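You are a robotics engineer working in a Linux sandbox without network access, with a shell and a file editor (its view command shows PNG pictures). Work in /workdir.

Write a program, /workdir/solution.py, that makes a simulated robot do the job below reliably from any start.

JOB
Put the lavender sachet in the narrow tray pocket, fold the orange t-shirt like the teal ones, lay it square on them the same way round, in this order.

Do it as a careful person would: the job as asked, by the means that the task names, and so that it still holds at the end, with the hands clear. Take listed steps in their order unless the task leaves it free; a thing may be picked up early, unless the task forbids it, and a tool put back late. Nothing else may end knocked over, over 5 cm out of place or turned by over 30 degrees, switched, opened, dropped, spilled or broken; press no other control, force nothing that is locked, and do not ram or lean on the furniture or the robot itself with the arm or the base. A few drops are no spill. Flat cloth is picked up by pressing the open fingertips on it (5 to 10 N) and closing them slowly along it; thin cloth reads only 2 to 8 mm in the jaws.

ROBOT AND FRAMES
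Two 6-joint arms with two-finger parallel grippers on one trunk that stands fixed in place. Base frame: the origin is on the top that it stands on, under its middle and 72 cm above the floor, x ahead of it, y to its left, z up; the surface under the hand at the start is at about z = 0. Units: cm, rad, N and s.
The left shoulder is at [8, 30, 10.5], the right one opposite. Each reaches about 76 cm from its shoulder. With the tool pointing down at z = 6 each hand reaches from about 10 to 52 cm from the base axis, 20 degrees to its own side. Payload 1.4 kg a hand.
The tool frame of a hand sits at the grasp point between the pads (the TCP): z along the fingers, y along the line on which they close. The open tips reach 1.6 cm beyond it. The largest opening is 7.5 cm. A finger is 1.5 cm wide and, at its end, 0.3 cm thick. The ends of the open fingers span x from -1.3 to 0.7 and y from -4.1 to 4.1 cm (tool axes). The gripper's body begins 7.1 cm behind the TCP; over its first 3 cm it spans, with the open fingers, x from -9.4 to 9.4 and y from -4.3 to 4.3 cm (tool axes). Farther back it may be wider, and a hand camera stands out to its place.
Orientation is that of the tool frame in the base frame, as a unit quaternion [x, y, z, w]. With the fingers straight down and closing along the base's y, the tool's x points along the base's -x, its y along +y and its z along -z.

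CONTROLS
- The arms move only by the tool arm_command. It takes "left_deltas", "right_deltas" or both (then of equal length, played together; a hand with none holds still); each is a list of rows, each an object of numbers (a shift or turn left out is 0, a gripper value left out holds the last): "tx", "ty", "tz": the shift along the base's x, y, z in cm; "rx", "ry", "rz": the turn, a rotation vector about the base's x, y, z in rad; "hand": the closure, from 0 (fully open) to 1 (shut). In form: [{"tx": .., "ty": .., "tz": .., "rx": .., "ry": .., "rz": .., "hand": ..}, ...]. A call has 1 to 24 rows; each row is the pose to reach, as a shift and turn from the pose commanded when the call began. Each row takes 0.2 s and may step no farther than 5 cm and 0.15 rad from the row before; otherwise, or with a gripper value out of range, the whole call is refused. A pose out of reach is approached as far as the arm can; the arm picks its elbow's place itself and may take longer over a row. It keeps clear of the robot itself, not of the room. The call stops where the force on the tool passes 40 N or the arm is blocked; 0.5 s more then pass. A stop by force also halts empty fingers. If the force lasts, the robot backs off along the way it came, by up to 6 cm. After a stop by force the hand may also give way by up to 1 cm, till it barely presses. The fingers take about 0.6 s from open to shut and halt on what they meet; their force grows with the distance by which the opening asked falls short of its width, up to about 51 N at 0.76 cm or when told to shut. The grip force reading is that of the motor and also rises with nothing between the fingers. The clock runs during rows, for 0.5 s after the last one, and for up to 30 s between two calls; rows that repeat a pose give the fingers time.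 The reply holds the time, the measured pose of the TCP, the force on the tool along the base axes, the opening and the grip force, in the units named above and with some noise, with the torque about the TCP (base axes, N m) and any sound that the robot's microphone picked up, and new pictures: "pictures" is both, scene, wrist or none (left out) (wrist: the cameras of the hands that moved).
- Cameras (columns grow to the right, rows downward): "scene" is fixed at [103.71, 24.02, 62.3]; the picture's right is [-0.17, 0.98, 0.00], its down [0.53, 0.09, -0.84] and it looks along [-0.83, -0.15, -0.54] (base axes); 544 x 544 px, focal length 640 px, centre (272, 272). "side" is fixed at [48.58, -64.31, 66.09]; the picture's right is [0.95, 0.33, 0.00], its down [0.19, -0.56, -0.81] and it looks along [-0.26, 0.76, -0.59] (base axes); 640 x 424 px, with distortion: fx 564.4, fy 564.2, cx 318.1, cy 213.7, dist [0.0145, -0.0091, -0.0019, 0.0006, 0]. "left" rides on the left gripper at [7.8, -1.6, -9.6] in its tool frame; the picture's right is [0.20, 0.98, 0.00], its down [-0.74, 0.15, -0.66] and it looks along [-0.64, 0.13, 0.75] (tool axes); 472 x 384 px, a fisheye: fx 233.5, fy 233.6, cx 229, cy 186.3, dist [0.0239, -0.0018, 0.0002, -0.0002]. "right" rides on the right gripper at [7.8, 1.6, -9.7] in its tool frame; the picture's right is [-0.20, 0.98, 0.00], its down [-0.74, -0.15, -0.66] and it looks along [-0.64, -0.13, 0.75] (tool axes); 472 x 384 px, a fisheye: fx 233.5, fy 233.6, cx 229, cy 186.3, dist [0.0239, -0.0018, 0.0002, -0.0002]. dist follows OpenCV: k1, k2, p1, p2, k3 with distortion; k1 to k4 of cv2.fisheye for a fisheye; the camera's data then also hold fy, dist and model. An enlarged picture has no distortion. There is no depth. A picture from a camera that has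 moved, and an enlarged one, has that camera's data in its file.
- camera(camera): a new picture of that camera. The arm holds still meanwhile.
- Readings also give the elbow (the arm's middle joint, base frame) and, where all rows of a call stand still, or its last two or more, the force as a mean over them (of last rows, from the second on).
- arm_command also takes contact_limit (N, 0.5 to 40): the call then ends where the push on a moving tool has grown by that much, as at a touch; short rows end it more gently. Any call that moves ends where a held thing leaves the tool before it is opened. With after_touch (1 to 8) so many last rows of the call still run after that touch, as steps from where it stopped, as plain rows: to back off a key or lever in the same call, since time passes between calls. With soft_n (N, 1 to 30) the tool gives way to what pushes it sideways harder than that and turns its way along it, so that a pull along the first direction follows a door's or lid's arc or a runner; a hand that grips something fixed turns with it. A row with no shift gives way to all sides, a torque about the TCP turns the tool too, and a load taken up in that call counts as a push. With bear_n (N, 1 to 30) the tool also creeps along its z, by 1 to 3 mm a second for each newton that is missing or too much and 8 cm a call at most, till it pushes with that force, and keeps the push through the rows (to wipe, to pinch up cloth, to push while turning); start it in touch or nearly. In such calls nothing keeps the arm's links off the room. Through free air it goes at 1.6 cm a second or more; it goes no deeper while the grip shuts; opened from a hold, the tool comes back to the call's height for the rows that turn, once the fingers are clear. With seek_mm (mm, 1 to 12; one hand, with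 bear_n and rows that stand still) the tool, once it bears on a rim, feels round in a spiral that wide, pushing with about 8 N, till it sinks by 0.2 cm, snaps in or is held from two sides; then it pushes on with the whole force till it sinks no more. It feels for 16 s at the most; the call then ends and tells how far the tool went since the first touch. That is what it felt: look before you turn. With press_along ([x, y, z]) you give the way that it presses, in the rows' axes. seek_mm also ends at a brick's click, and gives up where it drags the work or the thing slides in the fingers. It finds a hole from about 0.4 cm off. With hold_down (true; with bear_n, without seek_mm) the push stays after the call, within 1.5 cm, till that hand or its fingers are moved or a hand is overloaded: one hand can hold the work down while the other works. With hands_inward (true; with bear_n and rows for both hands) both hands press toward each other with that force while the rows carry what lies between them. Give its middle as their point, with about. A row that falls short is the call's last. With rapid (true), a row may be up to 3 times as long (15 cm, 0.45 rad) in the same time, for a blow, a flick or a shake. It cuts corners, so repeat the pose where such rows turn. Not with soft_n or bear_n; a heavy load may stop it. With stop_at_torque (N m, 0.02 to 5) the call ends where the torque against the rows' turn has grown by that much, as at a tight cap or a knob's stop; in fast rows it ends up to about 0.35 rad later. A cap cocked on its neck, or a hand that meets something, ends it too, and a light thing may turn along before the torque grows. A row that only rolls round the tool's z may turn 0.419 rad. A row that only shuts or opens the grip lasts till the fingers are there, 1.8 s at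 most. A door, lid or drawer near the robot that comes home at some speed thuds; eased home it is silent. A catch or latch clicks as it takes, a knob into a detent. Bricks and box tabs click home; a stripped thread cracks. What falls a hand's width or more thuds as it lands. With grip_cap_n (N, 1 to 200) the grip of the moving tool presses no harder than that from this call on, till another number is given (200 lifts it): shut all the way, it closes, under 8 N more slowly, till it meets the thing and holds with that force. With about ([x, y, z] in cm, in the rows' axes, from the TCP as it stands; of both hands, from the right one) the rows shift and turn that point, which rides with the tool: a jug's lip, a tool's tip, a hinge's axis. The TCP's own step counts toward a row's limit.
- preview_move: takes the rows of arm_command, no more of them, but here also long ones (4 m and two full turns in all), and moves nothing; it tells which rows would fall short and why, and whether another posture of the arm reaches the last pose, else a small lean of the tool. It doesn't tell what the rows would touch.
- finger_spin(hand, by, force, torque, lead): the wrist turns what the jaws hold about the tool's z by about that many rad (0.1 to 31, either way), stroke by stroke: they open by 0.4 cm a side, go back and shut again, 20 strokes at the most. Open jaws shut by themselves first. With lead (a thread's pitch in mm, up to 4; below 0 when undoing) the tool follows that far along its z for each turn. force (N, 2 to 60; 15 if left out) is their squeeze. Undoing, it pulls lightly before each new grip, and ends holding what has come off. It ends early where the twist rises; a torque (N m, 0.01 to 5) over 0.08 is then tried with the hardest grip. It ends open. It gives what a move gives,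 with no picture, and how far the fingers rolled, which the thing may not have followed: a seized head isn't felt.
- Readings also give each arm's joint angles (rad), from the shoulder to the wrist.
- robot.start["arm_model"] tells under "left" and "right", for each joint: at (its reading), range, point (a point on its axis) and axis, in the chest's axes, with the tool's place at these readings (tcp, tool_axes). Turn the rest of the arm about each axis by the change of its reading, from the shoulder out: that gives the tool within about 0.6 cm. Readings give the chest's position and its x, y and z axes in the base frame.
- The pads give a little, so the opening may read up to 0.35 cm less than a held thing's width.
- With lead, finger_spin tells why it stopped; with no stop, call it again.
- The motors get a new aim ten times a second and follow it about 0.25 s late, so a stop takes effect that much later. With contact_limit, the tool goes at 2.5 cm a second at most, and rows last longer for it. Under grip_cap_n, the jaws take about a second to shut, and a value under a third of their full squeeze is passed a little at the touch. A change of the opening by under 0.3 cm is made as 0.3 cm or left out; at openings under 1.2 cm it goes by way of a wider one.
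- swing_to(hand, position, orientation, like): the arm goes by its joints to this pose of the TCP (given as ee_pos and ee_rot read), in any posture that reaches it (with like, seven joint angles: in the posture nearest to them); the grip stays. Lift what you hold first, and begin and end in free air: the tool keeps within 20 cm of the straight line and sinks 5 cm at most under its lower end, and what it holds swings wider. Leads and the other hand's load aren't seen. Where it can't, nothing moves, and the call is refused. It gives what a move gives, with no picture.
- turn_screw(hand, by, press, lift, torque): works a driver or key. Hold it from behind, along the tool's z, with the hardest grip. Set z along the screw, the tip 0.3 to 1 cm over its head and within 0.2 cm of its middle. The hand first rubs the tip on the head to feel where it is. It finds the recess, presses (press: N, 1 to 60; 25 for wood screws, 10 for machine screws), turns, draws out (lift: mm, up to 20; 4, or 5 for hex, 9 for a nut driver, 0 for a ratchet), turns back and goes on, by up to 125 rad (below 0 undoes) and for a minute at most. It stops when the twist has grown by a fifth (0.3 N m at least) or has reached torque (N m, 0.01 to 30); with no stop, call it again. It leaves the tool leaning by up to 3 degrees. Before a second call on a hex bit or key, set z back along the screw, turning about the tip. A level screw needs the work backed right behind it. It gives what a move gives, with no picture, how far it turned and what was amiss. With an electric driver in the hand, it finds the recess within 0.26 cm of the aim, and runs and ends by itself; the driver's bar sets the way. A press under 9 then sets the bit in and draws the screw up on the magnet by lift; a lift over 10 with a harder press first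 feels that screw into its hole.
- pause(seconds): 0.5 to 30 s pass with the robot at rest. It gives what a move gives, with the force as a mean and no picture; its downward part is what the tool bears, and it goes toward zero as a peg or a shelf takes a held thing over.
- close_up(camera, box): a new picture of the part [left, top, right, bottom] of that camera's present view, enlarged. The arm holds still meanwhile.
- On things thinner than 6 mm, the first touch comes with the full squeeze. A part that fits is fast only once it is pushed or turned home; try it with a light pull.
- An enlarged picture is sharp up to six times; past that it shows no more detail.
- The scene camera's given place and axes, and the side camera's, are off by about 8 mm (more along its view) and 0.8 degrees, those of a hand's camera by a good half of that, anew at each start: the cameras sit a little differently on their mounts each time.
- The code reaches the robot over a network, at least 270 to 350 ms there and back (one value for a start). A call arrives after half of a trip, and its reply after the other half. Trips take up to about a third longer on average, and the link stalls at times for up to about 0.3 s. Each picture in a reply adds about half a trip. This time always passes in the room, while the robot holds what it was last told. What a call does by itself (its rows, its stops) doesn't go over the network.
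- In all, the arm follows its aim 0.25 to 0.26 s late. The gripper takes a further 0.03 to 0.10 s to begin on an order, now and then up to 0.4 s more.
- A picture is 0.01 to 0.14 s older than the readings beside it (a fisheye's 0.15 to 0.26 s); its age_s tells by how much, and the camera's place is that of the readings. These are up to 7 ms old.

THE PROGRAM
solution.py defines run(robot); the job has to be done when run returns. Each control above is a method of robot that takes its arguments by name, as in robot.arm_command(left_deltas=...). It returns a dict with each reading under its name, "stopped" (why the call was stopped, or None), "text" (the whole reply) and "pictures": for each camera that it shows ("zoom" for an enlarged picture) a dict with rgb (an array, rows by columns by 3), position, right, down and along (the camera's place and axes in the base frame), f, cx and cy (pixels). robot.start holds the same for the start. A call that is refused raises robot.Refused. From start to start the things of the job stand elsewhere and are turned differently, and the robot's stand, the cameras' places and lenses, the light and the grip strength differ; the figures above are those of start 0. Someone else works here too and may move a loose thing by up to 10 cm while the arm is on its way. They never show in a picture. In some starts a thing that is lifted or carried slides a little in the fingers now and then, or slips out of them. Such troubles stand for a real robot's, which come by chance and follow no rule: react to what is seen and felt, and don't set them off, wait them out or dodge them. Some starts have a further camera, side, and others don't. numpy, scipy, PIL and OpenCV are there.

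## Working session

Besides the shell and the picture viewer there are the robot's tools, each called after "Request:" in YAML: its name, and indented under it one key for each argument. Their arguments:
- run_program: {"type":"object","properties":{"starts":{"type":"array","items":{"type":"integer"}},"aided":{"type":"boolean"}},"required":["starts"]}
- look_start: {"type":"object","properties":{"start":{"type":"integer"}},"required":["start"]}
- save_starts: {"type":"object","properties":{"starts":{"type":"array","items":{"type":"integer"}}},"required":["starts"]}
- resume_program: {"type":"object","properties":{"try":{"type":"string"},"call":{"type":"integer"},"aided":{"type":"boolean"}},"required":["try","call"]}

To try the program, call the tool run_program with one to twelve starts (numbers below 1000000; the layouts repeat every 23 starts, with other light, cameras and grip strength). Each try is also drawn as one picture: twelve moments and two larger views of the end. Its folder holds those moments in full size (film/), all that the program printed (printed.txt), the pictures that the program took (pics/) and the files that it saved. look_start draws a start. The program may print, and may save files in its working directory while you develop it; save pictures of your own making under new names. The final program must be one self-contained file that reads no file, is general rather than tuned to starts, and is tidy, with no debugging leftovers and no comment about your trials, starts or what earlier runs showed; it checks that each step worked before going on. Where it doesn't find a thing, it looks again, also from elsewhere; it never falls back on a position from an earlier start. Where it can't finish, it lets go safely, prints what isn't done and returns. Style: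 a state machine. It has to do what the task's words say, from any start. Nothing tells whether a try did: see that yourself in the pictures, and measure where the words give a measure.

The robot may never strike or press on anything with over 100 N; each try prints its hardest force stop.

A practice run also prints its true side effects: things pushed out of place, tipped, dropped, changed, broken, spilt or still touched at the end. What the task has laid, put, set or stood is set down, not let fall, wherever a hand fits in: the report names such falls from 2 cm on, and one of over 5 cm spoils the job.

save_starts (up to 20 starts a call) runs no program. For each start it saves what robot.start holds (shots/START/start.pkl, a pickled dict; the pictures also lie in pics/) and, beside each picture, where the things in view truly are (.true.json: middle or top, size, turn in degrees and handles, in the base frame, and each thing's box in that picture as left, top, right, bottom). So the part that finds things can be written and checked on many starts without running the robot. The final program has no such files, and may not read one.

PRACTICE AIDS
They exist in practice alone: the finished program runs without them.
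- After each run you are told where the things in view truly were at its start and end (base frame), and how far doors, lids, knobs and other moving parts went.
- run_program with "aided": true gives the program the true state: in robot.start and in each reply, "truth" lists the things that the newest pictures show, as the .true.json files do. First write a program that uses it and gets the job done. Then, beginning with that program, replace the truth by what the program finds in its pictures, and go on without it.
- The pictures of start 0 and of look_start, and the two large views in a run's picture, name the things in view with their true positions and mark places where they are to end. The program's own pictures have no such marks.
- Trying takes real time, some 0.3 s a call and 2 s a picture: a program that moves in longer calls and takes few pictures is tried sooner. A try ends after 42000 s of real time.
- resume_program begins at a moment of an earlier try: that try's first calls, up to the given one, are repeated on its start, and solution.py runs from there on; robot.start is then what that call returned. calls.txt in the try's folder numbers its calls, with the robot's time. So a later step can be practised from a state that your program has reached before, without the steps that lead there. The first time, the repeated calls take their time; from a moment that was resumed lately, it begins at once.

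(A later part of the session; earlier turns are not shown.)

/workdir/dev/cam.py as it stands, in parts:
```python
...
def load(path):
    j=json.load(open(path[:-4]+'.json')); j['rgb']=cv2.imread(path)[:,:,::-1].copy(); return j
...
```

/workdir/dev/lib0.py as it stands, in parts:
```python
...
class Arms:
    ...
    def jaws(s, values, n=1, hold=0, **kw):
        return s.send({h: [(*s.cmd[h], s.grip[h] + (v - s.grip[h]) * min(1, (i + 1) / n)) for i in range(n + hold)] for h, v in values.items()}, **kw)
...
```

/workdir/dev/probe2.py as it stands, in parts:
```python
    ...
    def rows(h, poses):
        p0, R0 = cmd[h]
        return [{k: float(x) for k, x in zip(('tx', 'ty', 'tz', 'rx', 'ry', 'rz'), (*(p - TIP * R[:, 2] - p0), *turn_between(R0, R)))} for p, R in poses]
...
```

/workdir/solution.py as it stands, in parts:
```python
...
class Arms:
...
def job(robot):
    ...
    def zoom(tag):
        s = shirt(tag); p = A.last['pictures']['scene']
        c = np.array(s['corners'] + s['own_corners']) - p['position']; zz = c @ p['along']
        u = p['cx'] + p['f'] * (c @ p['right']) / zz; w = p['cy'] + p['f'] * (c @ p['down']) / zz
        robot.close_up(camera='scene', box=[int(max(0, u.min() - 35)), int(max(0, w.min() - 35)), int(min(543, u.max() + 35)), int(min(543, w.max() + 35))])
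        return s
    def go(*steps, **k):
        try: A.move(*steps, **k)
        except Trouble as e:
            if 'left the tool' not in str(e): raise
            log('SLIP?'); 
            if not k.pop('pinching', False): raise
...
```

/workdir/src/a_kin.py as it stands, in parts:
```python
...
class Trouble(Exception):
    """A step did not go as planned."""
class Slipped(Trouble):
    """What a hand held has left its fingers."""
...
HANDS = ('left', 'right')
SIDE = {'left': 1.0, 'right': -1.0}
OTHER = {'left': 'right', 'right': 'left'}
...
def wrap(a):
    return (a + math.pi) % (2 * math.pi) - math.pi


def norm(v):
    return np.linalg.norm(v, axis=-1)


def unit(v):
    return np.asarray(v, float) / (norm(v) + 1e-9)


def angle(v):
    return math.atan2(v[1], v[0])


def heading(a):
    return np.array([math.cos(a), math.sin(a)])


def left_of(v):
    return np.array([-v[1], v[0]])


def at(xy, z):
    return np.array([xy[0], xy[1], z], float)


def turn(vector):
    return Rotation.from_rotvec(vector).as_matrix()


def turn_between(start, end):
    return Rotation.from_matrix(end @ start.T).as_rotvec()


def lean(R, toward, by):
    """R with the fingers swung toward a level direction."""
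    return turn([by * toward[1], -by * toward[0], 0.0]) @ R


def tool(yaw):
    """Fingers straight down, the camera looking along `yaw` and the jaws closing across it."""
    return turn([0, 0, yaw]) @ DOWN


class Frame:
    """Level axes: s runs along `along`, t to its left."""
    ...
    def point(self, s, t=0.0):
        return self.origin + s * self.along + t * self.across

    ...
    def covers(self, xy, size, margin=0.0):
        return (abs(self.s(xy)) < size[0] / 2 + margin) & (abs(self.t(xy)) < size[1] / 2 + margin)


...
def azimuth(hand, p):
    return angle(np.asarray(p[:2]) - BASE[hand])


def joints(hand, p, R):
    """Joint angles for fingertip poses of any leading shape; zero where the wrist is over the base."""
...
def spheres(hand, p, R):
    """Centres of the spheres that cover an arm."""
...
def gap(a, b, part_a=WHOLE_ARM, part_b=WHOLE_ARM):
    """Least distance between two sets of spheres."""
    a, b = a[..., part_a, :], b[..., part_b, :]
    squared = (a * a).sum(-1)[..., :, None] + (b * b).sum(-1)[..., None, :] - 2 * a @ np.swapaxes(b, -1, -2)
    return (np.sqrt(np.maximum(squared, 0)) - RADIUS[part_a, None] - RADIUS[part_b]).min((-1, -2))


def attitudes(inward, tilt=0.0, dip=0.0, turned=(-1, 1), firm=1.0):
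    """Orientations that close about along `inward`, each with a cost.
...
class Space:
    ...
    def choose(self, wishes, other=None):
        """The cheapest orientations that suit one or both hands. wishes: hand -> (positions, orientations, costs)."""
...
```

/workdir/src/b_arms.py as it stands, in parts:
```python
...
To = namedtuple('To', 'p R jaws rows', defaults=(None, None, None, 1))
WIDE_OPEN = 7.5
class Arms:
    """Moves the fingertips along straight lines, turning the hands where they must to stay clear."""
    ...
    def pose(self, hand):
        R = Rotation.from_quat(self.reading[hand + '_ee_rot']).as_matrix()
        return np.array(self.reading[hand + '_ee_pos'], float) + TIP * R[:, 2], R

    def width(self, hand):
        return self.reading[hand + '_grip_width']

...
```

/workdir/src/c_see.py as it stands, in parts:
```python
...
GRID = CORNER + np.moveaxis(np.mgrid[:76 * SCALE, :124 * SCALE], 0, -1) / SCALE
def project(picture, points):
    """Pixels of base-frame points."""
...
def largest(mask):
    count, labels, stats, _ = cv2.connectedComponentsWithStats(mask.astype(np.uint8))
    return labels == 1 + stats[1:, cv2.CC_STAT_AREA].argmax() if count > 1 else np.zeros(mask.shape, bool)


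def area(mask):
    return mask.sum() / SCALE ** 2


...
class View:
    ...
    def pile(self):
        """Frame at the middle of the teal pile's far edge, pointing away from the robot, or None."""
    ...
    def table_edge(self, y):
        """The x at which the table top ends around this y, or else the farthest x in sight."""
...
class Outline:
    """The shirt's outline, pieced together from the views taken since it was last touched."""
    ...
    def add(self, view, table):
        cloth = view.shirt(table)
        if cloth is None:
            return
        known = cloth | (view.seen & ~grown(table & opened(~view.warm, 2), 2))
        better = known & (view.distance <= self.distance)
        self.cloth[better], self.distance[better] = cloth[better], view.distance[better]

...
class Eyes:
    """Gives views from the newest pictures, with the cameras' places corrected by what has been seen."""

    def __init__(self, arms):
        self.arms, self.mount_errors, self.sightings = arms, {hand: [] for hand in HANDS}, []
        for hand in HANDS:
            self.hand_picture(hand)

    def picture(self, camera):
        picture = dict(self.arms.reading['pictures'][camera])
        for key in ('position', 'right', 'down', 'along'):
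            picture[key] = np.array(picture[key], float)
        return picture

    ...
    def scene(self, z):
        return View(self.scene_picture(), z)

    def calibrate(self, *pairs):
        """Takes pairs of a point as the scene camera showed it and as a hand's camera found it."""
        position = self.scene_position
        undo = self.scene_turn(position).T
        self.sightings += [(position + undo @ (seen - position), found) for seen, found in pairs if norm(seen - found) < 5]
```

View /tmp/a.png

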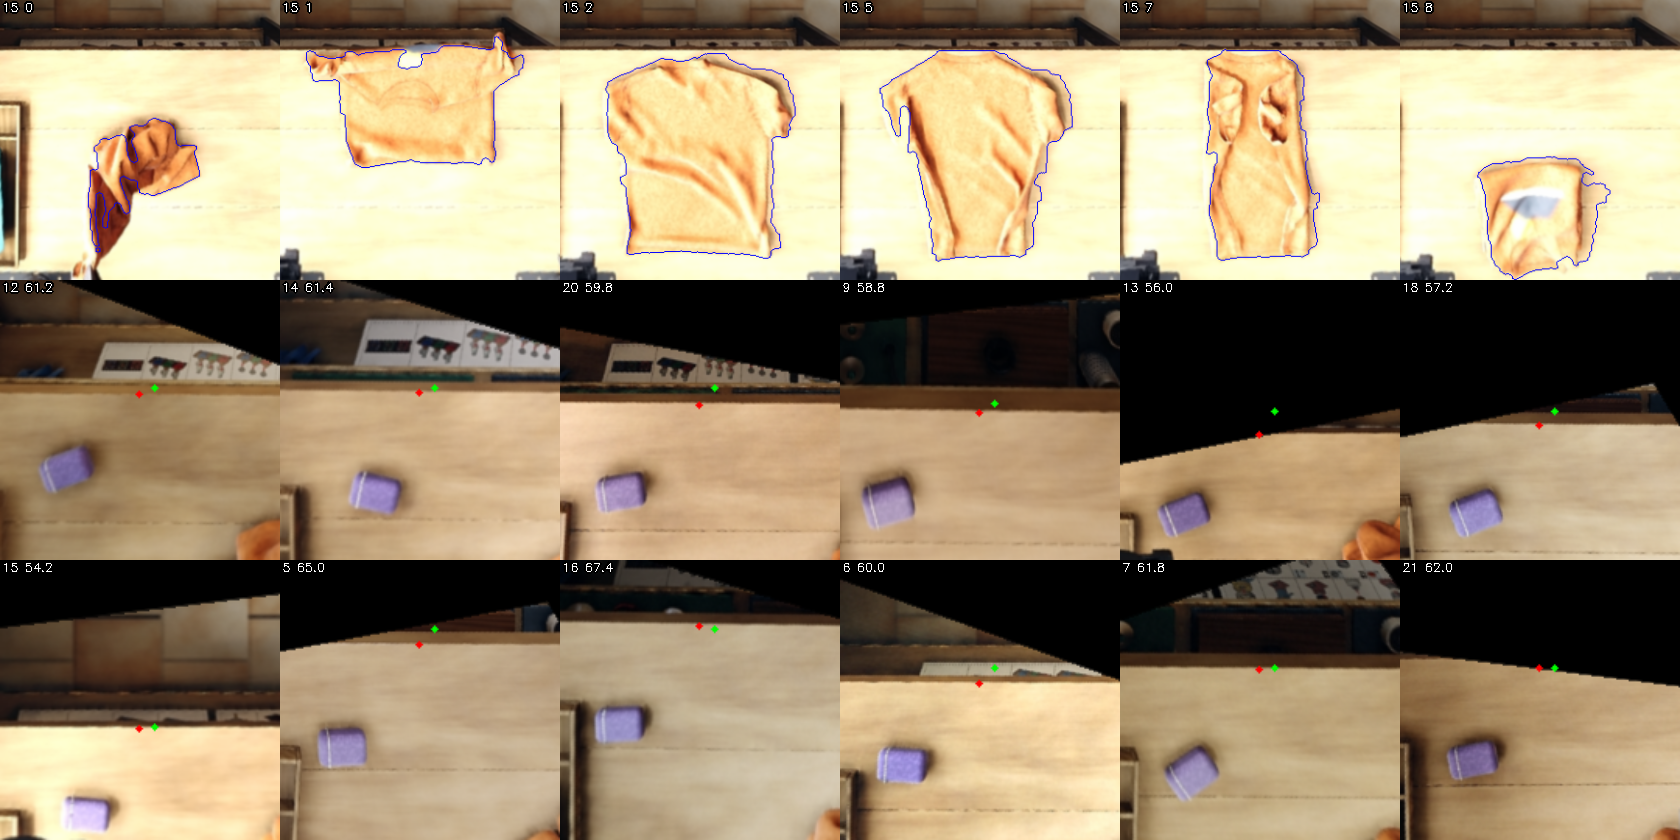

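```bash
cd /workdir && cat > src/d_job.py <<'E'


# ---------------------------------------------------------------- handling cloth

PILE, TRAY = (22.9, 18.9, 4.8), (33.6, 24.0, 2.4)
SHIRT_LENGTH, CREASE = 42.0, 9.2
HOVER, THINNEST_HOLD = 4.8, 0.08
AHEAD = np.array([1.0, 0.0])


class Grip:
    """A corner or edge of the shirt and the way to take it: the inner finger lands `bite` from it, along `inward`."""

    def __init__(self, point, outward, inward, corner=False, offset=0.0, bite=3.3, opening=4.0, **attitude):
        self.point, self.outward, self.inward = point, unit(outward), unit(inward)
        self.corner, self.offset, self.bite, self.opening = corner, offset, bite, opening
        self.attitudes = attitudes(self.inward, **attitude)

    def inside(self, depth):
        return self.point + self.offset + depth * self.inward

    def middle(self):
        return self.inside(self.bite - self.opening / 2)

    def find(self, outline):
        if self.corner:
            return outline.corner(self.outward, self.point, 5.0)
        return outline.edge(self.point, self.outward)


class Handling:
    """Looking at the shirt, taking hold of it and letting it go."""

    def __init__(self, robot):
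        self.arms = Arms(robot)
        self.eyes = Eyes(self.arms)
        self.lane, self.table = 0.0, None

    def outline(self, *views):
        outline = Outline()
        for view in views:
            outline.add(view, self.table)
        return outline

    def parked(self, hand):
        p = [26, self.lane + SIDE[hand] * 26, 19]
        return To(p, tool(0.3 * azimuth(hand, p)))

    def park(self, look='scene'):
        self.arms.move({hand: self.parked(hand) for hand in HANDS}, look=look)

    def overview(self, z=0.3):
        self.park()
        outline = self.outline(self.eyes.scene(z))
        if area(outline.cloth) < 100:
            raise Trouble('the shirt is not in sight')
        return outline

    def abreast(self, x, span, z, R=None, rows=1):
        """A step that holds the hands side by side over the lane."""
        places = {hand: [x, self.lane + SIDE[hand] * span / 2, z] for hand in HANDS}
        return {hand: To(p, R[hand] if R else tool(azimuth(hand, p)), rows=rows) for hand, p in places.items()}

    def shifted(self, hands, level, up, jaws=None, rows=1):
        """A step that shifts hands from where they are now; `level` gives each hand's shift along the table."""
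        return {hand: To(self.arms.aim[hand][0] + at(level(hand), up), None, jaws, rows) for hand in hands}

    def look_closely(self, hand, grip, z=0.2):
        """Moves a grip to where the hand's camera sees it."""
        found = grip.find(self.outline(self.eyes.hand(hand, z)))
        if found is not None and norm(found - grip.point) < 4.0:
            if grip.corner:
                self.eyes.calibrate((at(grip.point, z), at(found, z)))
            grip.point = found

    def pinch(self, grips):
        """Takes the grips, a dict by hand, pressing the open fingertips on the cloth and closing them along it."""
        arms = self.arms
        R = arms.choose({hand: ([at(grip.middle(), z) for z in (-0.5, HOVER)], *grip.attitudes) for hand, grip in grips.items()})
        for hand, grip in grips.items():
            grip.inward = unit(R[hand][:2, 1] * np.sign(R[hand][:2, 1] @ grip.inward))
        empty = grips

        def step(z, opening=1.0, rows=1):
            return {hand: To(at(grip.middle(), z), R[hand], opening * grip.opening, rows) for hand, grip in empty.items()}

        for attempt in range(3):
            if attempt:
                arms.move(step(0.8, rows=4), step(HOVER), look='wrist')
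            else:
                arms.move(step(HOVER + 3), step(HOVER), look='wrist')
            for hand, grip in empty.items():
                self.look_closely(hand, grip)
            self.shut(step(2.2, rows=2), step(-0.7, rows=3), step(-0.8), step(-1.1 - 0.3 * attempt, 0, 5), step(-0.9, 0, 2))
            empty = {hand: grip for hand, grip in grips.items() if arms.width(hand) < THINNEST_HOLD}
            if not empty:
                return
        raise Trouble('the fingers keep closing on nothing')

    def shut(self, *steps):
        """Plays steps that end with shut jaws; cloth that escapes a finger on the way doesn't end them."""
        try:
            self.arms.move(*steps)
        except Slipped:
            self.arms.move(steps[-1], steps[-1])

    def scoop(self, grips):
        """Takes a stack of layers by its sides: the lower finger slides under it and the upper one closes on that."""
        arms = self.arms
        R = arms.choose({hand: ([at(grip.inside(depth), z) for depth, z in ((grip.bite, -0.3), (0, HOVER))], *grip.attitudes)
                         for hand, grip in grips.items()})

        def step(depth, z, opening=1.0, rows=1):
            return {hand: To(at(grip.inside(depth(grip)), z) + upper_side(R[hand]) * opening * grip.opening / 2,
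                             R[hand], opening * grip.opening, rows) for hand, grip in grips.items()}

        def outside(grip):
            return -1.8

        def under(grip):
            return grip.bite

        arms.move(step(outside, HOVER + 4), step(outside, 3.5), look='wrist')
        for hand, grip in grips.items():
            self.look_closely(hand, grip, 0.6)
        self.shut(step(outside, 1.5, rows=2), step(outside, -0.6, rows=3), step(under, -0.6, rows=6),
                  step(under, -0.7, 0, 7), step(under, -0.5, 0, 2))
        if min(map(arms.width, grips)) < THINNEST_HOLD:
            raise Trouble('the fingers missed the folded shirt')

    def swing_over(self, landings, count=6, stride=3.0):
        """Carries the hands in arcs to their landings, a dict of hand -> (position, orientation, height of the arc)."""
        steps = [{} for _ in range(count)]
        for hand, (p, R, height) in landings.items():
            start, R_start = at(self.arms.aim[hand][0], 0.2), self.arms.aim[hand][1]
            for step, f in zip(steps, np.arange(1, count + 1) / count):
                level = start + (p - start) * (1 - math.cos(f * math.pi)) / 2
                z = start[2] + f * (p[2] - start[2]) + height * math.sin(f * math.pi)
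                step[hand] = To(at(level, z), turn(f * turn_between(R_start, R)) @ R_start)
        self.carry(*steps, stride=stride)

    def carry(self, *steps, **options):
        """Moves with cloth in the hands, and checks that it stayed there."""
        holding = [hand for hand in HANDS if self.arms.jaws[hand] == 0]
        self.arms.move(*steps, **options)
        if any(self.arms.width(hand) < THINNEST_HOLD for hand in holding):
            raise Slipped('the cloth has left the fingers')

    def let_go(self, wipes):
        """Opens the hands and draws each along its wipe, which rolls out the pinched tuft, then lifts them."""
        def step(share, up, rows):
            return self.shifted(wipes, lambda hand: share * wipes[hand], up, 2.8, rows)

        self.arms.move(step(0.4, 0.1, 3), step(1.0, 0.3, 2), step(1.25, 7.0, 2))


def upper_side(R):
    """The direction from the lower finger to the upper one."""
    return R[:, 1] * np.sign(R[2, 1])


# ---------------------------------------------------------------- the job

class Job(Handling):
    """The state machine. Each state looks, checks what came before, acts, and returns the next state."""

    MOST_VISITS = 5

    def __init__(self, robot):
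        super().__init__(robot)
        self.pile = self.shirt = None
        self.table_edge = self.length = 0.0
        self.visits = Counter()
        self.to_do = ['put the sachet in the pocket', 'fold the t-shirt', 'lay it on the pile']

    def run(self):
        state = self.survey
        while state and self.visits[state] < self.MOST_VISITS:
            self.visits[state] += 1
            try:
                state = state()
            except Trouble as trouble:
                print(f'{state.__name__}: {trouble}')
                state = self.recover(state)
        self.release_all()
        print('Not done: ' + '; '.join(self.to_do) if self.to_do else 'Done.')

    def done(self, task):
        self.to_do = [other for other in self.to_do if task not in other]

    def recover(self, state):
        self.release_all()
        return self.take_first_sleeve if state == self.spread_by_sleeves else state

    def release_all(self):
        """Sets down what the hands hold and takes them out of the way."""
        arms = self.arms
        holding = [hand for hand in HANDS if arms.jaws[hand] == 0]
        try:
            if holding:
                arms.move({hand: To(at(arms.aim[hand][0], 2 + arms.space.height(arms.aim[hand][0][:2]))) for hand in holding})
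                self.let_go({hand: np.zeros(2) for hand in holding})
            self.park(look=None)
        except Trouble as trouble:
            print(f'letting go: {trouble}')

    # ---- the pile and the sachet

    def survey(self):
        self.park()
        self.find_pile()
        self.lane = float(np.clip(self.pile.point(-8)[1] - 34, -17, 3))
        return self.stow_sachet

    def find_pile(self):
        """Finds the pile in the scene picture, then exactly with the left hand's camera."""
        seen = self.eyes.scene(3.8).pile()
        if seen is None:
            raise Trouble('the teal pile is not in sight')
        self.set_pile(Frame(seen.point(-1.5), seen.along))
        for _ in range(2):
            self.arms.move({'left': To(at(self.pile.point(-5), 9), tool(angle(seen.along)), WIDE_OPEN)}, look='wrist')
            close = self.eyes.hand('left', 3.8).pile()
            if close is None:
                raise Trouble("the teal pile doesn't show from close by")
            shift = norm(close.origin - self.pile.origin)
            self.set_pile(Frame(close.point(0.4, -0.3), close.along + seen.along))
            if shift < 2.0:
                break

    def set_pile(self, pile):
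        """Takes the frame at the pile's far edge; the tray and its pocket lie around it."""
        self.pile = pile
        middle, tray = (Frame(pile.point(ahead - PILE[0] / 2), pile.along) for ahead in (0.0, 3.2))
        self.pocket = Frame(pile.point(4.95), pile.along)
        self.arms.space.blocks = [(tray, TRAY), (middle, PILE)]
        self.beside_tray = (GRID[..., 0] > 9) & (tray.t(GRID) < -13) & (tray.t(GRID) > -80)

    def find_sachet(self):
        self.park()
        sachet = self.eyes.scene(1.3).sachet()
        for y in self.pile.origin[1] - np.array([0, 18, 36]):
            if sachet is None:
                self.arms.move({'left': To([42, y, 14], tool(azimuth('left', [42, y])), WIDE_OPEN)}, look='wrist')
                sachet = self.eyes.hand('left', 1.3).sachet()
        if sachet is None:
            raise Trouble('the sachet is not in sight')
        return sachet

    def across_sachet(self, xy, along):
        """The left hand's orientation that closes across a sachet lying at xy."""
        return tool(angle(along * np.sign(along @ heading(azimuth('left', xy) - 0.3))))

    def stow_sachet(self):
        arms, seen = self.arms, self.find_sachet()
        R = self.across_sachet(seen.origin, seen.along)
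        hover = 4.2 + arms.space.height(seen.origin)
        arms.move({'left': To(at(seen.origin, 9), R, WIDE_OPEN)}, {'left': To(at(seen.origin, hover))}, look='wrist')
        sachet = self.eyes.hand('left', 1.4).sachet()
        if sachet is None or norm(sachet.origin - seen.origin) > 3.8 or abs(sachet.along @ seen.across) > 0.4:
            raise Trouble('the sachet is no longer where it was seen')
        self.eyes.calibrate((at(seen.origin, 1.3), at(sachet.origin, 1.3)))
        arms.move({'left': To(at(sachet.origin, hover - 0.5), rows=2)}, {'left': To(at(sachet.origin, 0.7), rows=4)})
        arms.move({'left': To(jaws=0)}, grip_cap_n=12)
        if not 3.0 < arms.width('left') < 4.7:
            arms.move({'left': To(jaws=WIDE_OPEN, rows=3)}, {'left': To(at(sachet.origin, 9))})
            raise Trouble('the fingers missed the sachet')
        place = self.pocket.origin
        R = self.across_sachet(place, self.pocket.across)
        arms.move({'left': To(at(sachet.origin, 4.4), rows=2)}, {'left': To(at(place, 4.4), R)}, {'left': To(rows=2)},
                  {'left': To(at(place, 1.3), rows=5)}, {'left': To()}, stride=3.0)
        arms.move({'left': To(jaws=4.9, rows=3)}, {'left': To(at(place, 6.5), rows=4)}, {'left': To(jaws=WIDE_OPEN, rows=2)},
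                  grip_cap_n=200, look='wrist')
        return self.check_sachet

    def check_sachet(self):
        sachet = self.eyes.hand('left', 1.7).sachet()
        if sachet is None or not self.pocket.covers(sachet.origin, (3.4, 16)) or abs(sachet.along @ self.pocket.along) > 0.45:
            return self.stow_sachet
        self.done('sachet')
        self.park()
        self.table_edge = self.eyes.scene(0.0).table_edge(self.lane) + 0.4
        self.table = self.beside_tray & (GRID[..., 0] < self.table_edge - 1.2)
        return self.take_first_sleeve

    # ---- spreading the shirt

    def take_first_sleeve(self):
        """Lifts the sleeve that sticks out of the heap toward the tray, which draws the other one out."""
        outline, outward = self.overview(), heading(1.9)
        corner = outline.corner(outward, outline.middle(), 25)
        if corner is None:
            raise Trouble('no sleeve shows')
        middle = self.outline(self.eyes.scene(4.0)).middle()
        self.pinch({'left': Grip(corner, outward, unit(middle - corner) - outward, corner=True, bite=3.5, turned=[-1])})
        self.carry(self.shifted(['left'], lambda hand: np.zeros(2), 5.4, rows=2), {'left': To([32, self.lane + 10, 16.5], tool(-0.6))},
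                   {'left': To([33, self.lane + 15, 28.5], tool(-0.5))}, look='scene')
        return self.spread_by_sleeves

    def spread_by_sleeves(self):
        """Hangs the shirt between its sleeves and lays it down, the hem toward the robot."""
        outward = heading(-2.2)
        corner = self.outline(self.eyes.scene(0.3)).corner(outward, np.array([26, self.lane - 7]), 11)
        if corner is None:
            raise Trouble("the second sleeve doesn't show")
        self.pinch({'right': Grip(corner, outward, heading(0.8), corner=True, bite=3.4, turned=[1])})
        far = min(55, self.table_edge - 3.5)
        self.carry(self.shifted(['right'], lambda hand: np.zeros(2), 5.4, rows=2),
                   self.abreast(28, 34, 30.5), self.abreast(far - 31, 41, 38.5, rows=4))
        self.carry(self.abreast(far - 25, 41, 27.5), self.abreast(far - 12, 41, 12.5), self.abreast(far, 41, 2.0))
        self.let_go({hand: np.zeros(2) for hand in HANDS})
        return self.spread_by_hem

    @staticmethod
    def near_corners(outline):
        """The two corners of the shirt that are nearest the robot, and the frame between them."""
        frame = Frame(outline.middle(), AHEAD)
        for _ in range(2):
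            corners = {hand: outline.corner(unit(SIDE[hand] * frame.across - 1.2 * frame.along), frame.origin, 40) for hand in HANDS}
            if any(corner is None for corner in corners.values()) or norm(corners['left'] - corners['right']) < 9:
                raise Trouble("the hem's corners don't show")
            frame = Frame((corners['left'] + corners['right']) / 2, left_of(corners['right'] - corners['left']))
        return corners, frame

    def measure(self, outline):
        """Sets the shirt's frame, from the middle of its hem to its collar, and its length."""
        corners, frame = self.near_corners(outline)
        points = GRID[largest(outline.cloth)]
        points = points[abs(frame.t(points)) < 13]
        collar = points[frame.s(points) > frame.s(points).max() - 3.5].mean(0)
        self.shirt = Frame(frame.origin, collar - frame.origin)
        self.length = np.percentile(self.shirt.s(points), 99.8)
        return corners

    def spread_by_hem(self):
        """Hangs the shirt by the corners of its hem and draws it out on the table, the collar away from the robot."""
        corners, hem = self.near_corners(self.overview())
        self.pinch({hand: Grip(corners[hand], SIDE[hand] * hem.across - hem.along, 0.5 * hem.along - SIDE[hand] * hem.across,
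                               corner=True, offset=0.7 * hem.along, turned=[SIDE[hand]]) for hand in HANDS})
        near, span = min(22, self.table_edge - SHIRT_LENGTH), 26.5
        ends = self.abreast(near, span, 1.4)
        R = self.arms.choose({hand: ([np.array(ends[hand].p)], *attitudes(0.2 * AHEAD - [0, SIDE[hand]], turned=[SIDE[hand]], firm=0.3))
                              for hand in HANDS})
        self.carry(self.shifted(HANDS, lambda hand: 2 * hem.along, 6.4, rows=2), self.abreast(near + 24, span, 28.5),
                   self.abreast(near + 41, span, 46), self.abreast(near + 43, span, 45, rows=3),
                   self.abreast(near + 36.5, span, 37.5), self.abreast(near + 18, span, 17.5),
                   self.abreast(near + 6, span, 5.5, R), self.abreast(near, span, 1.4, R, rows=3))
        self.let_go({hand: np.zeros(2) for hand in HANDS})
        return self.check_flat

    def check_flat(self):
        outline = self.overview()
        corners = self.measure(outline)
        flat = self.length > SHIRT_LENGTH - 3 and norm(corners['left'] - corners['right']) > 26.5
        return self.fold_sides if flat or self.visits[self.spread_by_hem] >= 3 else self.spread_by_hem

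    # ---- folding

    def overhang(self, outline, hand, stations):
        """How far the shirt reaches beyond the crease on a hand's side, at most, at these distances from the hem."""
        outward = SIDE[hand] * self.shirt.across
        edges = [outline.edge(self.shirt.point(s) + 15 * outward, outward, reach=11) for s in stations]
        return max((SIDE[hand] * self.shirt.t(edge) - CREASE for edge in edges if edge is not None), default=None)

    def fold_sides(self):
        """Folds in a side that isn't folded yet: its own hand takes the sleeve, the other one the hem's corner."""
        outline, shirt = self.outline(self.eyes.scene(0.5)), self.shirt
        for hand in HANDS:
            sleeve, hem = (self.overhang(outline, hand, stations) for stations in ((27, 30, 33), (3, 6)))
            outward, grips = SIDE[hand] * shirt.across, {}
            if sleeve is None or sleeve > 3.0:
                edge = shirt.point(30) + (CREASE + (sleeve or 9.5)) * outward
                grips[hand] = Grip(edge, outward, -outward, bite=2.8, opening=3.6)
            if hem is not None and hem > 3.0:
                if grips:
                    corner = self.near_corners(outline)[0][hand]
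                    grips[OTHER[hand]] = Grip(corner, outward - shirt.along, shirt.along - 0.7 * outward, corner=True,
                                              offset=-0.3 * outward, bite=2.9, opening=3.6, turned=[SIDE[hand]])
                else:
                    grips[hand] = Grip(shirt.point(3.5) + (CREASE + hem) * outward, outward, -outward, bite=2.5, opening=3.2)
            if grips:
                self.fold_side(hand, grips)
                self.park()
                return self.fold_sides
        return self.fold_in_half

    def fold_side(self, side, grips):
        outward, landings = SIDE[side] * self.shirt.across, {}
        self.pinch(grips)
        for hand, grip in grips.items():
            held = grip.inside(grip.bite)
            landing = held - 2 * ((held - self.shirt.origin) @ outward - CREASE) * outward
            height = max(3.2, 0.36 * norm(landing - grip.middle()))
            landings[hand] = at(landing, 1.7 if self.shirt.s(held) > 15 else 1.3), lean(self.arms.aim[hand][1], outward, 0.45), height
        self.swing_over(landings)
        self.let_go({hand: -2.5 * outward for hand in grips})

    def fold_in_half(self):
        """Takes both shoulders with the flaps under them and lays the collar on the hem."""
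        self.measure(self.outline(self.eyes.scene(0.5)))
        shirt = self.shirt
        grips = {hand: Grip(shirt.point(self.length - 2.3, SIDE[hand] * 7.4), shirt.along, -shirt.along - 0.42 * SIDE[hand] * shirt.across,
                            offset=0.8 * SIDE[hand] * shirt.across, bite=4.0, opening=4.8, tilt=0.5, turned=[SIDE[hand]]) for hand in HANDS}
        self.pinch(grips)
        self.swing_over({hand: (at(shirt.point(3.3, shirt.t(grip.middle())), 3.0), self.arms.aim[hand][1], 10.5)
                         for hand, grip in grips.items()}, count=8, stride=3.5)
        self.let_go({hand: -2.5 * shirt.along for hand in HANDS})
        return self.stack

    # ---- onto the pile

    DIP, SLIDE = 0.75, 2.8

    def stack(self):
        """Lifts the folded shirt by the sides of its open end and lays it on the pile, the fold first."""
        arms, shirt = self.arms, self.shirt
        outline = self.overview(1.7)
        points = GRID[largest(outline.cloth)]
        near, far = np.percentile(shirt.s(points[abs(shirt.t(points)) < 7]), [0.5, 99])
        if far - near > 28:
            return self.fold_in_half
        self.done('fold')
        held = max(near + 5.5, 3.5)
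        edges = {hand: outline.edge(shirt.point(held, SIDE[hand] * CREASE), SIDE[hand] * shirt.across) for hand in HANDS}
        if any(edge is None for edge in edges.values()):
            raise Trouble("the folded shirt's sides don't show")
        grips = {hand: Grip(edges[hand], SIDE[hand] * shirt.across, -SIDE[hand] * shirt.across, bite=self.SLIDE, opening=6.5,
                            dip=self.DIP, firm=2.0) for hand in HANDS}
        self.scoop(grips)
        start = Frame((grips['left'].point + grips['right'].point) / 2, shirt.along)
        end = Frame(self.pile.point(held - (near + far + PILE[0]) / 2), self.pile.along)
        half_span = norm(grips['left'].point - grips['right'].point) / 2 - 0.7 * self.SLIDE
        hang, top = far - held, PILE[2]
        R_start = {hand: arms.aim[hand][1] for hand in HANDS}
        R_end = {hand: turn([0, 0, angle(end.along) - angle(start.along)]) @ R for hand, R in R_start.items()}

        def step(frame, s, z, rows=1):
            R = R_start if frame is start else R_end
            return {hand: To(at(frame.point(s, SIDE[hand] * half_span), z), R[hand], rows=rows) for hand in HANDS}

        self.carry(step(start, 0.7, 4, 3), step(start, 0.45 * hang, 0.85 * hang), step(start, 0.85 * hang, top + hang + 3),
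                   step(end, hang - 0.3, top + hang + 3), step(end, hang - 0.3, top + hang + 1.5, 3), stride=3.2, look='scene')
        self.carry(step(end, hang - 0.5, top + hang - 0.5), step(end, hang - 6.5, top + hang - 5.5), step(end, 3.5, top + 5),
                   step(end, 0, top + 0.8), step(end, 0, top + 0.6, 2), stride=2.2)

        def withdrawn(out, up, rows):
            return {hand: To(arms.aim[hand][0] + at(SIDE[hand] * out * end.across, up) + 1.75 * upper_side(arms.aim[hand][1]), None, 3.5, rows)
                    for hand in HANDS}

        arms.move(withdrawn(0, 0, 4), withdrawn(self.SLIDE + 2, 0.3, 5), withdrawn(self.SLIDE + 3, 8, 2))
        return self.check_stack

    def check_stack(self):
        self.park()
        self.done('pile')
        return None


def run(robot):
    Job(robot).run()
E
cat > dev/trace.py <<'E'


# ================= dev trace (not part of the final program)
import json, os, time, traceback
_log = None
def log(*a):
    global _log
    if _log is None: _log = open('log.txt', 'w')
    print(*a, file=_log, flush=True)
def start_no(): return int(os.getcwd().split('start')[-1].split('_')[0])
r1 = lambda v: np.round(np.asarray(v, float), 1).tolist()
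class Stop(Exception): pass
LIMIT = 260
DEV = {'truth': [], 'calls': 0}
def true(name, top=False):
    c = [t for t in DEV['truth'] if name in t['name']]
    return max(c, key=lambda t: t.get('centre', [0, 0, 0])[2]) if c else None

_send = Arms.send
def send(self, rows, options):
    t = time.time(); n = max(map(len, rows.values()))
    g = gap(*(spheres(h, *(tuple(np.array([r[k] for r in rows[h]]) for k in (0, 1)) if h in rows else self.aim[h])) for h in HANDS)).min()
    try: _send(self, rows, options)
    except Trouble as e:
        log('  FAULT', e, '|', self.reading['text'][:300].replace('\n', ' ')); raise
    finally:
        r = self.reading
        if r.get('truth'): DEV['truth'] = r['truth']
        log(f"[{r['time_s']:.1f} real {time.time() - t:.0f}] n{n} gap{g:.1f}", *(f"{h[0]} cmd{r1(rows[h][-1][0])} at{r1(self.pose(h)[0])} Fz{r[h + '_force'][2]} w{self.width(h)}" for h in rows), '/'.join(r.get('pictures') or ()) if options.get('pictures') else '')
    if r['time_s'] > LIMIT: raise Stop
Arms.send = send

def zoom(job, tag):
    s = true('orange'); p = job.arms.reading['pictures'].get('scene')
    if s is None or p is None: return
    log('TRUTH', tag, job.arms.reading['time_s'], json.dumps(s))
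    u = project(job.eyes.picture('scene'), np.array(s['corners'] + s['own_corners']))
    lo, hi = np.clip(u.min(0) - 35, 0, 500), np.clip(u.max(0) + 35, 40, 543)
    job.arms.robot.close_up(camera='scene', box=[int(v) for v in (*lo, *hi)])

_move = Arms.move
def move(self, *steps, **k):
    _move(self, *steps, **k)
    if k.get('look') == 'scene' and DEV['job'].table is not None and DEV.get('touched'):
        DEV['touched'] = False; zoom(DEV['job'], DEV['state'])
Arms.move = move

_carry = Handling.carry
def carry(self, *steps, **k):
    DEV['touched'] = True; _carry(self, *steps, **k)
Handling.carry = carry

_close = Handling.look_closely
def look_closely(self, hand, grip, z=0.2):
    seen = grip.point; _close(self, hand, grip, z); s = true('orange'); R = self.arms.aim[hand][1]; err = ''
    if grip.corner and s:
        oc = np.array(s['own_corners'])[:, :2]; i = norm(oc - grip.point).argmin(); err = f'corner{i} scene_err {r1(seen - oc[i])} wrist_err {r1(grip.point - oc[i])}'
    log('  GRIP', hand, r1(grip.point), 'moved', r1(grip.point - seen), err, 'yaw', round(math.degrees(angle(-R[:, 0]))), 'z', np.round(R[:, 2], 2).tolist())
Handling.look_closely = look_closely

_pile = Job.set_pile
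def set_pile(self, pile):
    _pile(self, pile); t = true('teal'); po = true('pocket')
    if t and po:
        f = Frame(t['centre'][:2], heading(math.radians(t['yaw'] - 90))); c = pile.point(-PILE[0] / 2)
        log('  PILE err s', r1(f.s(c)), 't', r1(f.t(c)), 'yaw', r1(math.degrees(wrap(angle(pile.along) - angle(f.along)))), 'pocket', r1(f.s(self.pocket.origin) - f.s(np.array(po['top'][:2]))))
Job.set_pile = set_pile

_measure = Job.measure
def measure(self, outline):
    c = _measure(self, outline); s = true('orange')
    log('  MEASURE hem', r1(self.shirt.origin), 'dir', r1(math.degrees(angle(self.shirt.along))), 'len', r1(self.length), 'width', r1(norm(c['left'] - c['right'])), 'area', round(area(outline.cloth)),
        'neck s,t', s and r1([self.shirt.s(np.array(s['neck'][:2])), self.shirt.t(np.array(s['neck'][:2]))]))
    return c
Job.measure = measure

_over = Job.overhang
def overhang(self, outline, hand, stations):
    v = _over(self, outline, hand, stations); log('  overhang', hand, stations, v and r1(v)); return v
Job.overhang = overhang

def traced(name):
    f = getattr(Job, name)
    def g(self):
        DEV['state'] = name; log('STATE', name)
        try: return f(self)
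        except Trouble as e: log('TROUBLE', name, e); DEV['touched'] = True; raise
    g.__name__ = name; setattr(Job, name, g)

def verdict():
    s, t, sa, po = true('orange'), true('teal'), true('sachet'), true('pocket')
    if not (s and t): return
    f = Frame(t['centre'][:2], heading(math.radians(t['yaw'] - 90))); q = np.array(s['corners'] + s['own_corners'] + [s['neck']])
    log('END', json.dumps(DEV['truth']))
    log('VERDICT s', r1(f.s(q[:4, :2])), 't', r1(f.t(q[:4, :2])), 'top', s['top_z'], 'neck', r1([f.s(q[8, :2]), f.t(q[8, :2]), q[8, 2]]), 'own', [r1([f.s(p[:2]), f.t(p[:2]), p[2]]) for p in q[4:8]])

def variants(job, n): pass

def run(robot):
    DEV['truth'] = robot.start.get('truth', [])
    try:
        job = DEV['job'] = Job(robot); variants(job, start_no())
        for name in ('survey', 'stow_sachet', 'check_sachet', 'take_first_sleeve', 'spread_by_sleeves', 'spread_by_hem', 'check_flat', 'fold_sides', 'fold_in_half', 'stack', 'check_stack'):
            if getattr(Job, name).__qualname__.startswith('Job') or name in DEV.get('retrace', ()): traced(name)
        job.run()
    except Stop: log('STOP'); print('time limit')
    except Exception as e: log('CRASH', traceback.format_exc()); print('crash', str(e)[:80])
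    verdict()
E
cat > dev/mock2.py <<'E'
"""Kinematic stand-in with synthetic pictures; the shirt's shape is scripted from the job's state."""
import sys,pickle,json,os,time,io,contextlib,numpy as np,cv2
from scipy.spatial.transform import Rotation as Rot
sys.path[:0]=['/workdir']
import solution as S
EDGE={0:62,1:62,2:62,3:62,4:62,5:67,6:62,7:62,8:62,9:60,10:67,11:62,12:62,13:59,14:62,15:54.5,16:67,17:62,18:59,19:62,20:62,21:62,22:62}
def rect(c,yaw,l,w): f=S.Frame(c[:2],S.heading(yaw)); return np.array([f.point(a*l/2,b*w/2) for a,b in((1,1),(1,-1),(-1,-1),(-1,1))])
class Mock:
    class Refused(Exception): pass
    def __init__(s,n):
        s.n=n; s.start=pickle.load(open(f'/workdir/shots/{n}/start.pkl','rb')); s.T=json.load(open(f'/workdir/shots/{n}/pics/000_scene.true.json'))['things']; s.start['truth']=s.T
        s.t=0; s.cmd={h:(np.array(s.start[h+'_ee_pos']),Rot.from_quat(s.start[h+'_ee_rot'])) for h in S.HANDS}; s.notes={}; s.q={}; s.w={h:7.5 for h in S.HANDS}
        s.mount={h:(s.cmd[h][1].inv().apply(np.array(s.start['pictures'][h]['position'])-s.cmd[h][0]),{k:s.cmd[h][1].inv().apply(s.start['pictures'][h][k]) for k in('right','down','along')}) for h in S.HANDS}
        get=lambda k:max((t for t in s.T if k in t['name']),key=lambda t:t.get('centre',[0,0,0])[2]); s.pile=get('teal'); s.sachet=dict(get('sachet')); s.heap=get('orange'); s.stage='heap'; s.folded=set(); s.rays={}
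    def cloth(s):
        job=S.DEV['job']; y=job.lane
        if s.stage=='heap':
            c=np.array(s.heap['centre'][:2]); k=np.array(s.heap['own_corners'][2][:2]); d=S.unit(k-c); e=S.left_of(d)
            return np.array([k,c+4*d+7*e,c-9*d+6*e,c-9*d-6*e,c+4*d-7*e]),0
        if s.stage=='one': return np.array([[25,y-6.5],[34,y-6.5],[38,y+10],[25,y+10]]),0
        far=min(55,job.table_edge-3.5)
        if s.stage=='spread': return np.array([[far-26,y-15],[far-5,y-15],[far,y-23],[far,y+22],[far-5,y+15],[far-26,y+15]]),0
        if s.stage=='piled': return rect(s.pile['centre'],np.radians(s.pile['yaw']-90),22,18.5),6.5
        if s.stage=='half': return rect([s.hem+9,y],0,22,18.4),1
        side=lambda h:np.array([[0,9.2],[38.7,9.2],[39.7,7.5],[42,5.5]] if h in s.folded else [[0,15],[24,15],[24,19],[35,19],[39.7,7.5],[42,5.5]])*[1,S.SIDE[h]]
        return np.vstack([side('left'),side('right')[::-1]])+[s.hem,y],0
    def render(s,name):
        p=dict(s.start['pictures'][name])
        if name!='scene':
            c,R=s.cmd[name]; p['position']=c+R.apply(s.mount[name][0]); p.update({k:R.apply(v) for k,v in s.mount[name][1].items()})
        H,W=p['rgb'].shape[:2]; v,u=np.mgrid[:H,:W]; x,y=(u-p['cx'])/p['f'],(v-p['cy'])/p['f']; z=np.ones_like(x)
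        if name!='scene':
            td=np.hypot(x,y)+1e-9; t=td
            for _ in range(3): t=td/(1+p['dist'][0]*t*t+p['dist'][1]*t**4)
            x,y,z=x/td*np.sin(t),y/td*np.sin(t),np.cos(t)
        d=x[...,None]*np.array(p['right'])+y[...,None]*np.array(p['down'])+z[...,None]*np.array(p['along']); im=np.full((H,W,3),40,np.uint8); o=np.array(p['position'])
        layers=[(np.array([[-10,-90],[EDGE[s.n%23],-90],[EDGE[s.n%23],90],[-10,90]]),0,(205,172,130)),(rect(s.pile['centre'],np.radians(s.pile['yaw']-90),22.1,17.5),3.8,(50,140,135)),
                (rect(s.sachet['centre'],np.radians(s.sachet['yaw']),6.2,4),1.4,(150,125,190))]
        if 'job' in S.DEV: layers.append((*s.cloth(),(220,135,75)))
        for poly,h,col in layers:
            k=(h-o[2])/np.minimum(d[...,2],-1e-3); g=((o[:2]+k[...,None]*d[...,:2]+[20,100])*8).astype(np.float32)
            m=np.zeros((1600,900),np.uint8); cv2.fillPoly(m,[np.round((poly+[20,100])*8).astype(np.int32)],1)
            im[cv2.remap(m,np.clip(g,-5,3000),None,cv2.INTER_NEAREST)>0]=col
        p['rgb']=np.clip(im+np.random.normal(0,2,im.shape),0,255).astype(np.uint8); return p
    def arm_command(s,pictures=None,**k):
        r={'stopped':None,'text':'','truth':s.T}; old=dict(s.cmd); n=max(len(k.get(h+'_deltas',[])) for h in old); assert n<=24; st=S.DEV['state']
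        for i in range(n):
            tips={}
            for h in old:
                if h+'_deltas' in k:
                    w=k[h+'_deltas'][i]; p=old[h][0]+[w['tx'],w['ty'],w['tz']]; R=Rot.from_rotvec([w['rx'],w['ry'],w['rz']])*old[h][1]
                    assert np.linalg.norm(p-s.cmd[h][0])<=5 and (R*s.cmd[h][1].inv()).magnitude()<=.15,(st,h,i); s.cmd[h]=(p,R)
                    was=s.w[h]; s.w[h]=max(7.5*(1-w['hand']),4.1 if st=='stow_sachet' else .3); tip=p+1.6*R.as_matrix()[:,2]
                    if st=='stow_sachet' and was<4.2<s.w[h]: s.sachet.update(centre=tip,yaw=np.degrees(S.angle(R.as_matrix()[:,0])))
                    if st=='take_first_sleeve' and was<.31 and tip[2]>20: s.stage='one'
                    if was<.31<s.w[h]:
                        if st=='spread_by_sleeves': s.stage='spread'
                        if st=='spread_by_hem': s.stage='flat'; s.hem=tip[0]-1.3
                        if st=='fold_sides': s.folded.add('right' if s.grabbed[h]<S.DEV['job'].lane else 'left')
                        if st=='fold_in_half': s.stage='half'
                        if st=='stack': s.stage='piled'
                    if s.w[h]<.31<was: s.grabbed=dict(getattr(s,'grabbed',{}),**{h:tip[1]})
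                M=s.cmd[h][1].as_matrix(); tips[h]=(s.cmd[h][0]+1.6*M[:,2],M); q=S.joints(h,*tips[h])
                if not ((q>S.Q_LOW-.02)&(q<S.Q_HIGH+.02)).all() and s.t>1: s.notes[st+' reach '+h[0]]=tips[h][0].round(0).tolist()
                if h in s.q and abs(q-s.q[h]).max()>.5: s.notes[st+' jump '+h[0]]=round(float(abs(q-s.q[h]).max()),2)
                s.q[h]=q
            g=S.gap(*(S.spheres(h,*tips[h]) for h in S.HANDS))
            if g<1.0: s.notes[st+' gap']=min(round(float(g),1),s.notes.get(st+' gap',9))
        for h in old: r.update({h+'_ee_pos':s.cmd[h][0].round(2).tolist(),h+'_ee_rot':s.cmd[h][1].as_quat(),h+'_force':[0,0,0],h+'_grip_width':round(s.w[h],2)})
        r['pictures']={c:s.render(c) for c in (['scene'] if pictures in('scene','both') else [])+[h for h in old if pictures in('wrist','both') and h+'_deltas' in k]}
        s.t+=n*.2+.9; r['time_s']=s.t; return r
    def close_up(s,**k): s.t+=.55
def one(n):
    os.makedirs(f'/tmp/mock/start{n}',exist_ok=True); os.chdir(f'/tmp/mock/start{n}'); S._log=None; S.DEV.pop('job',0)
    m=Mock(n); t=time.time(); out=io.StringIO()
    with contextlib.redirect_stdout(out): S.run(m)
    return f"{n} sim {m.t:.0f} cpu {time.time()-t:.0f} {m.stage} {m.notes} {' | '.join(dict.fromkeys(out.getvalue().splitlines()))[:330]}"
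if __name__=='__main__':
    import multiprocessing as mp
    with mp.Pool(2,maxtasksperchild=1) as P:
        for l in P.imap(one,[int(a) for a in sys.argv[1:]] or range(23)): print(l,flush=True)
E
cat > build.sh <<'E'
#!/bin/bash
# build.sh [extra dev files]: no arguments = the final program
cd /workdir && cat src/a_kin.py src/b_arms.py src/c_see.py src/d_job.py "$@" > solution.py
E
chmod +x build.sh; ./build.sh dev/trace.py && OMP_NUM_THREADS=1 python dev/mock2.py 0 && cut -c1-220 /tmp/mock/start0/log.txt | grep -v TRUTH
```

```text
0 sim 160 cpu 5 piled {} Done.
STATE survey
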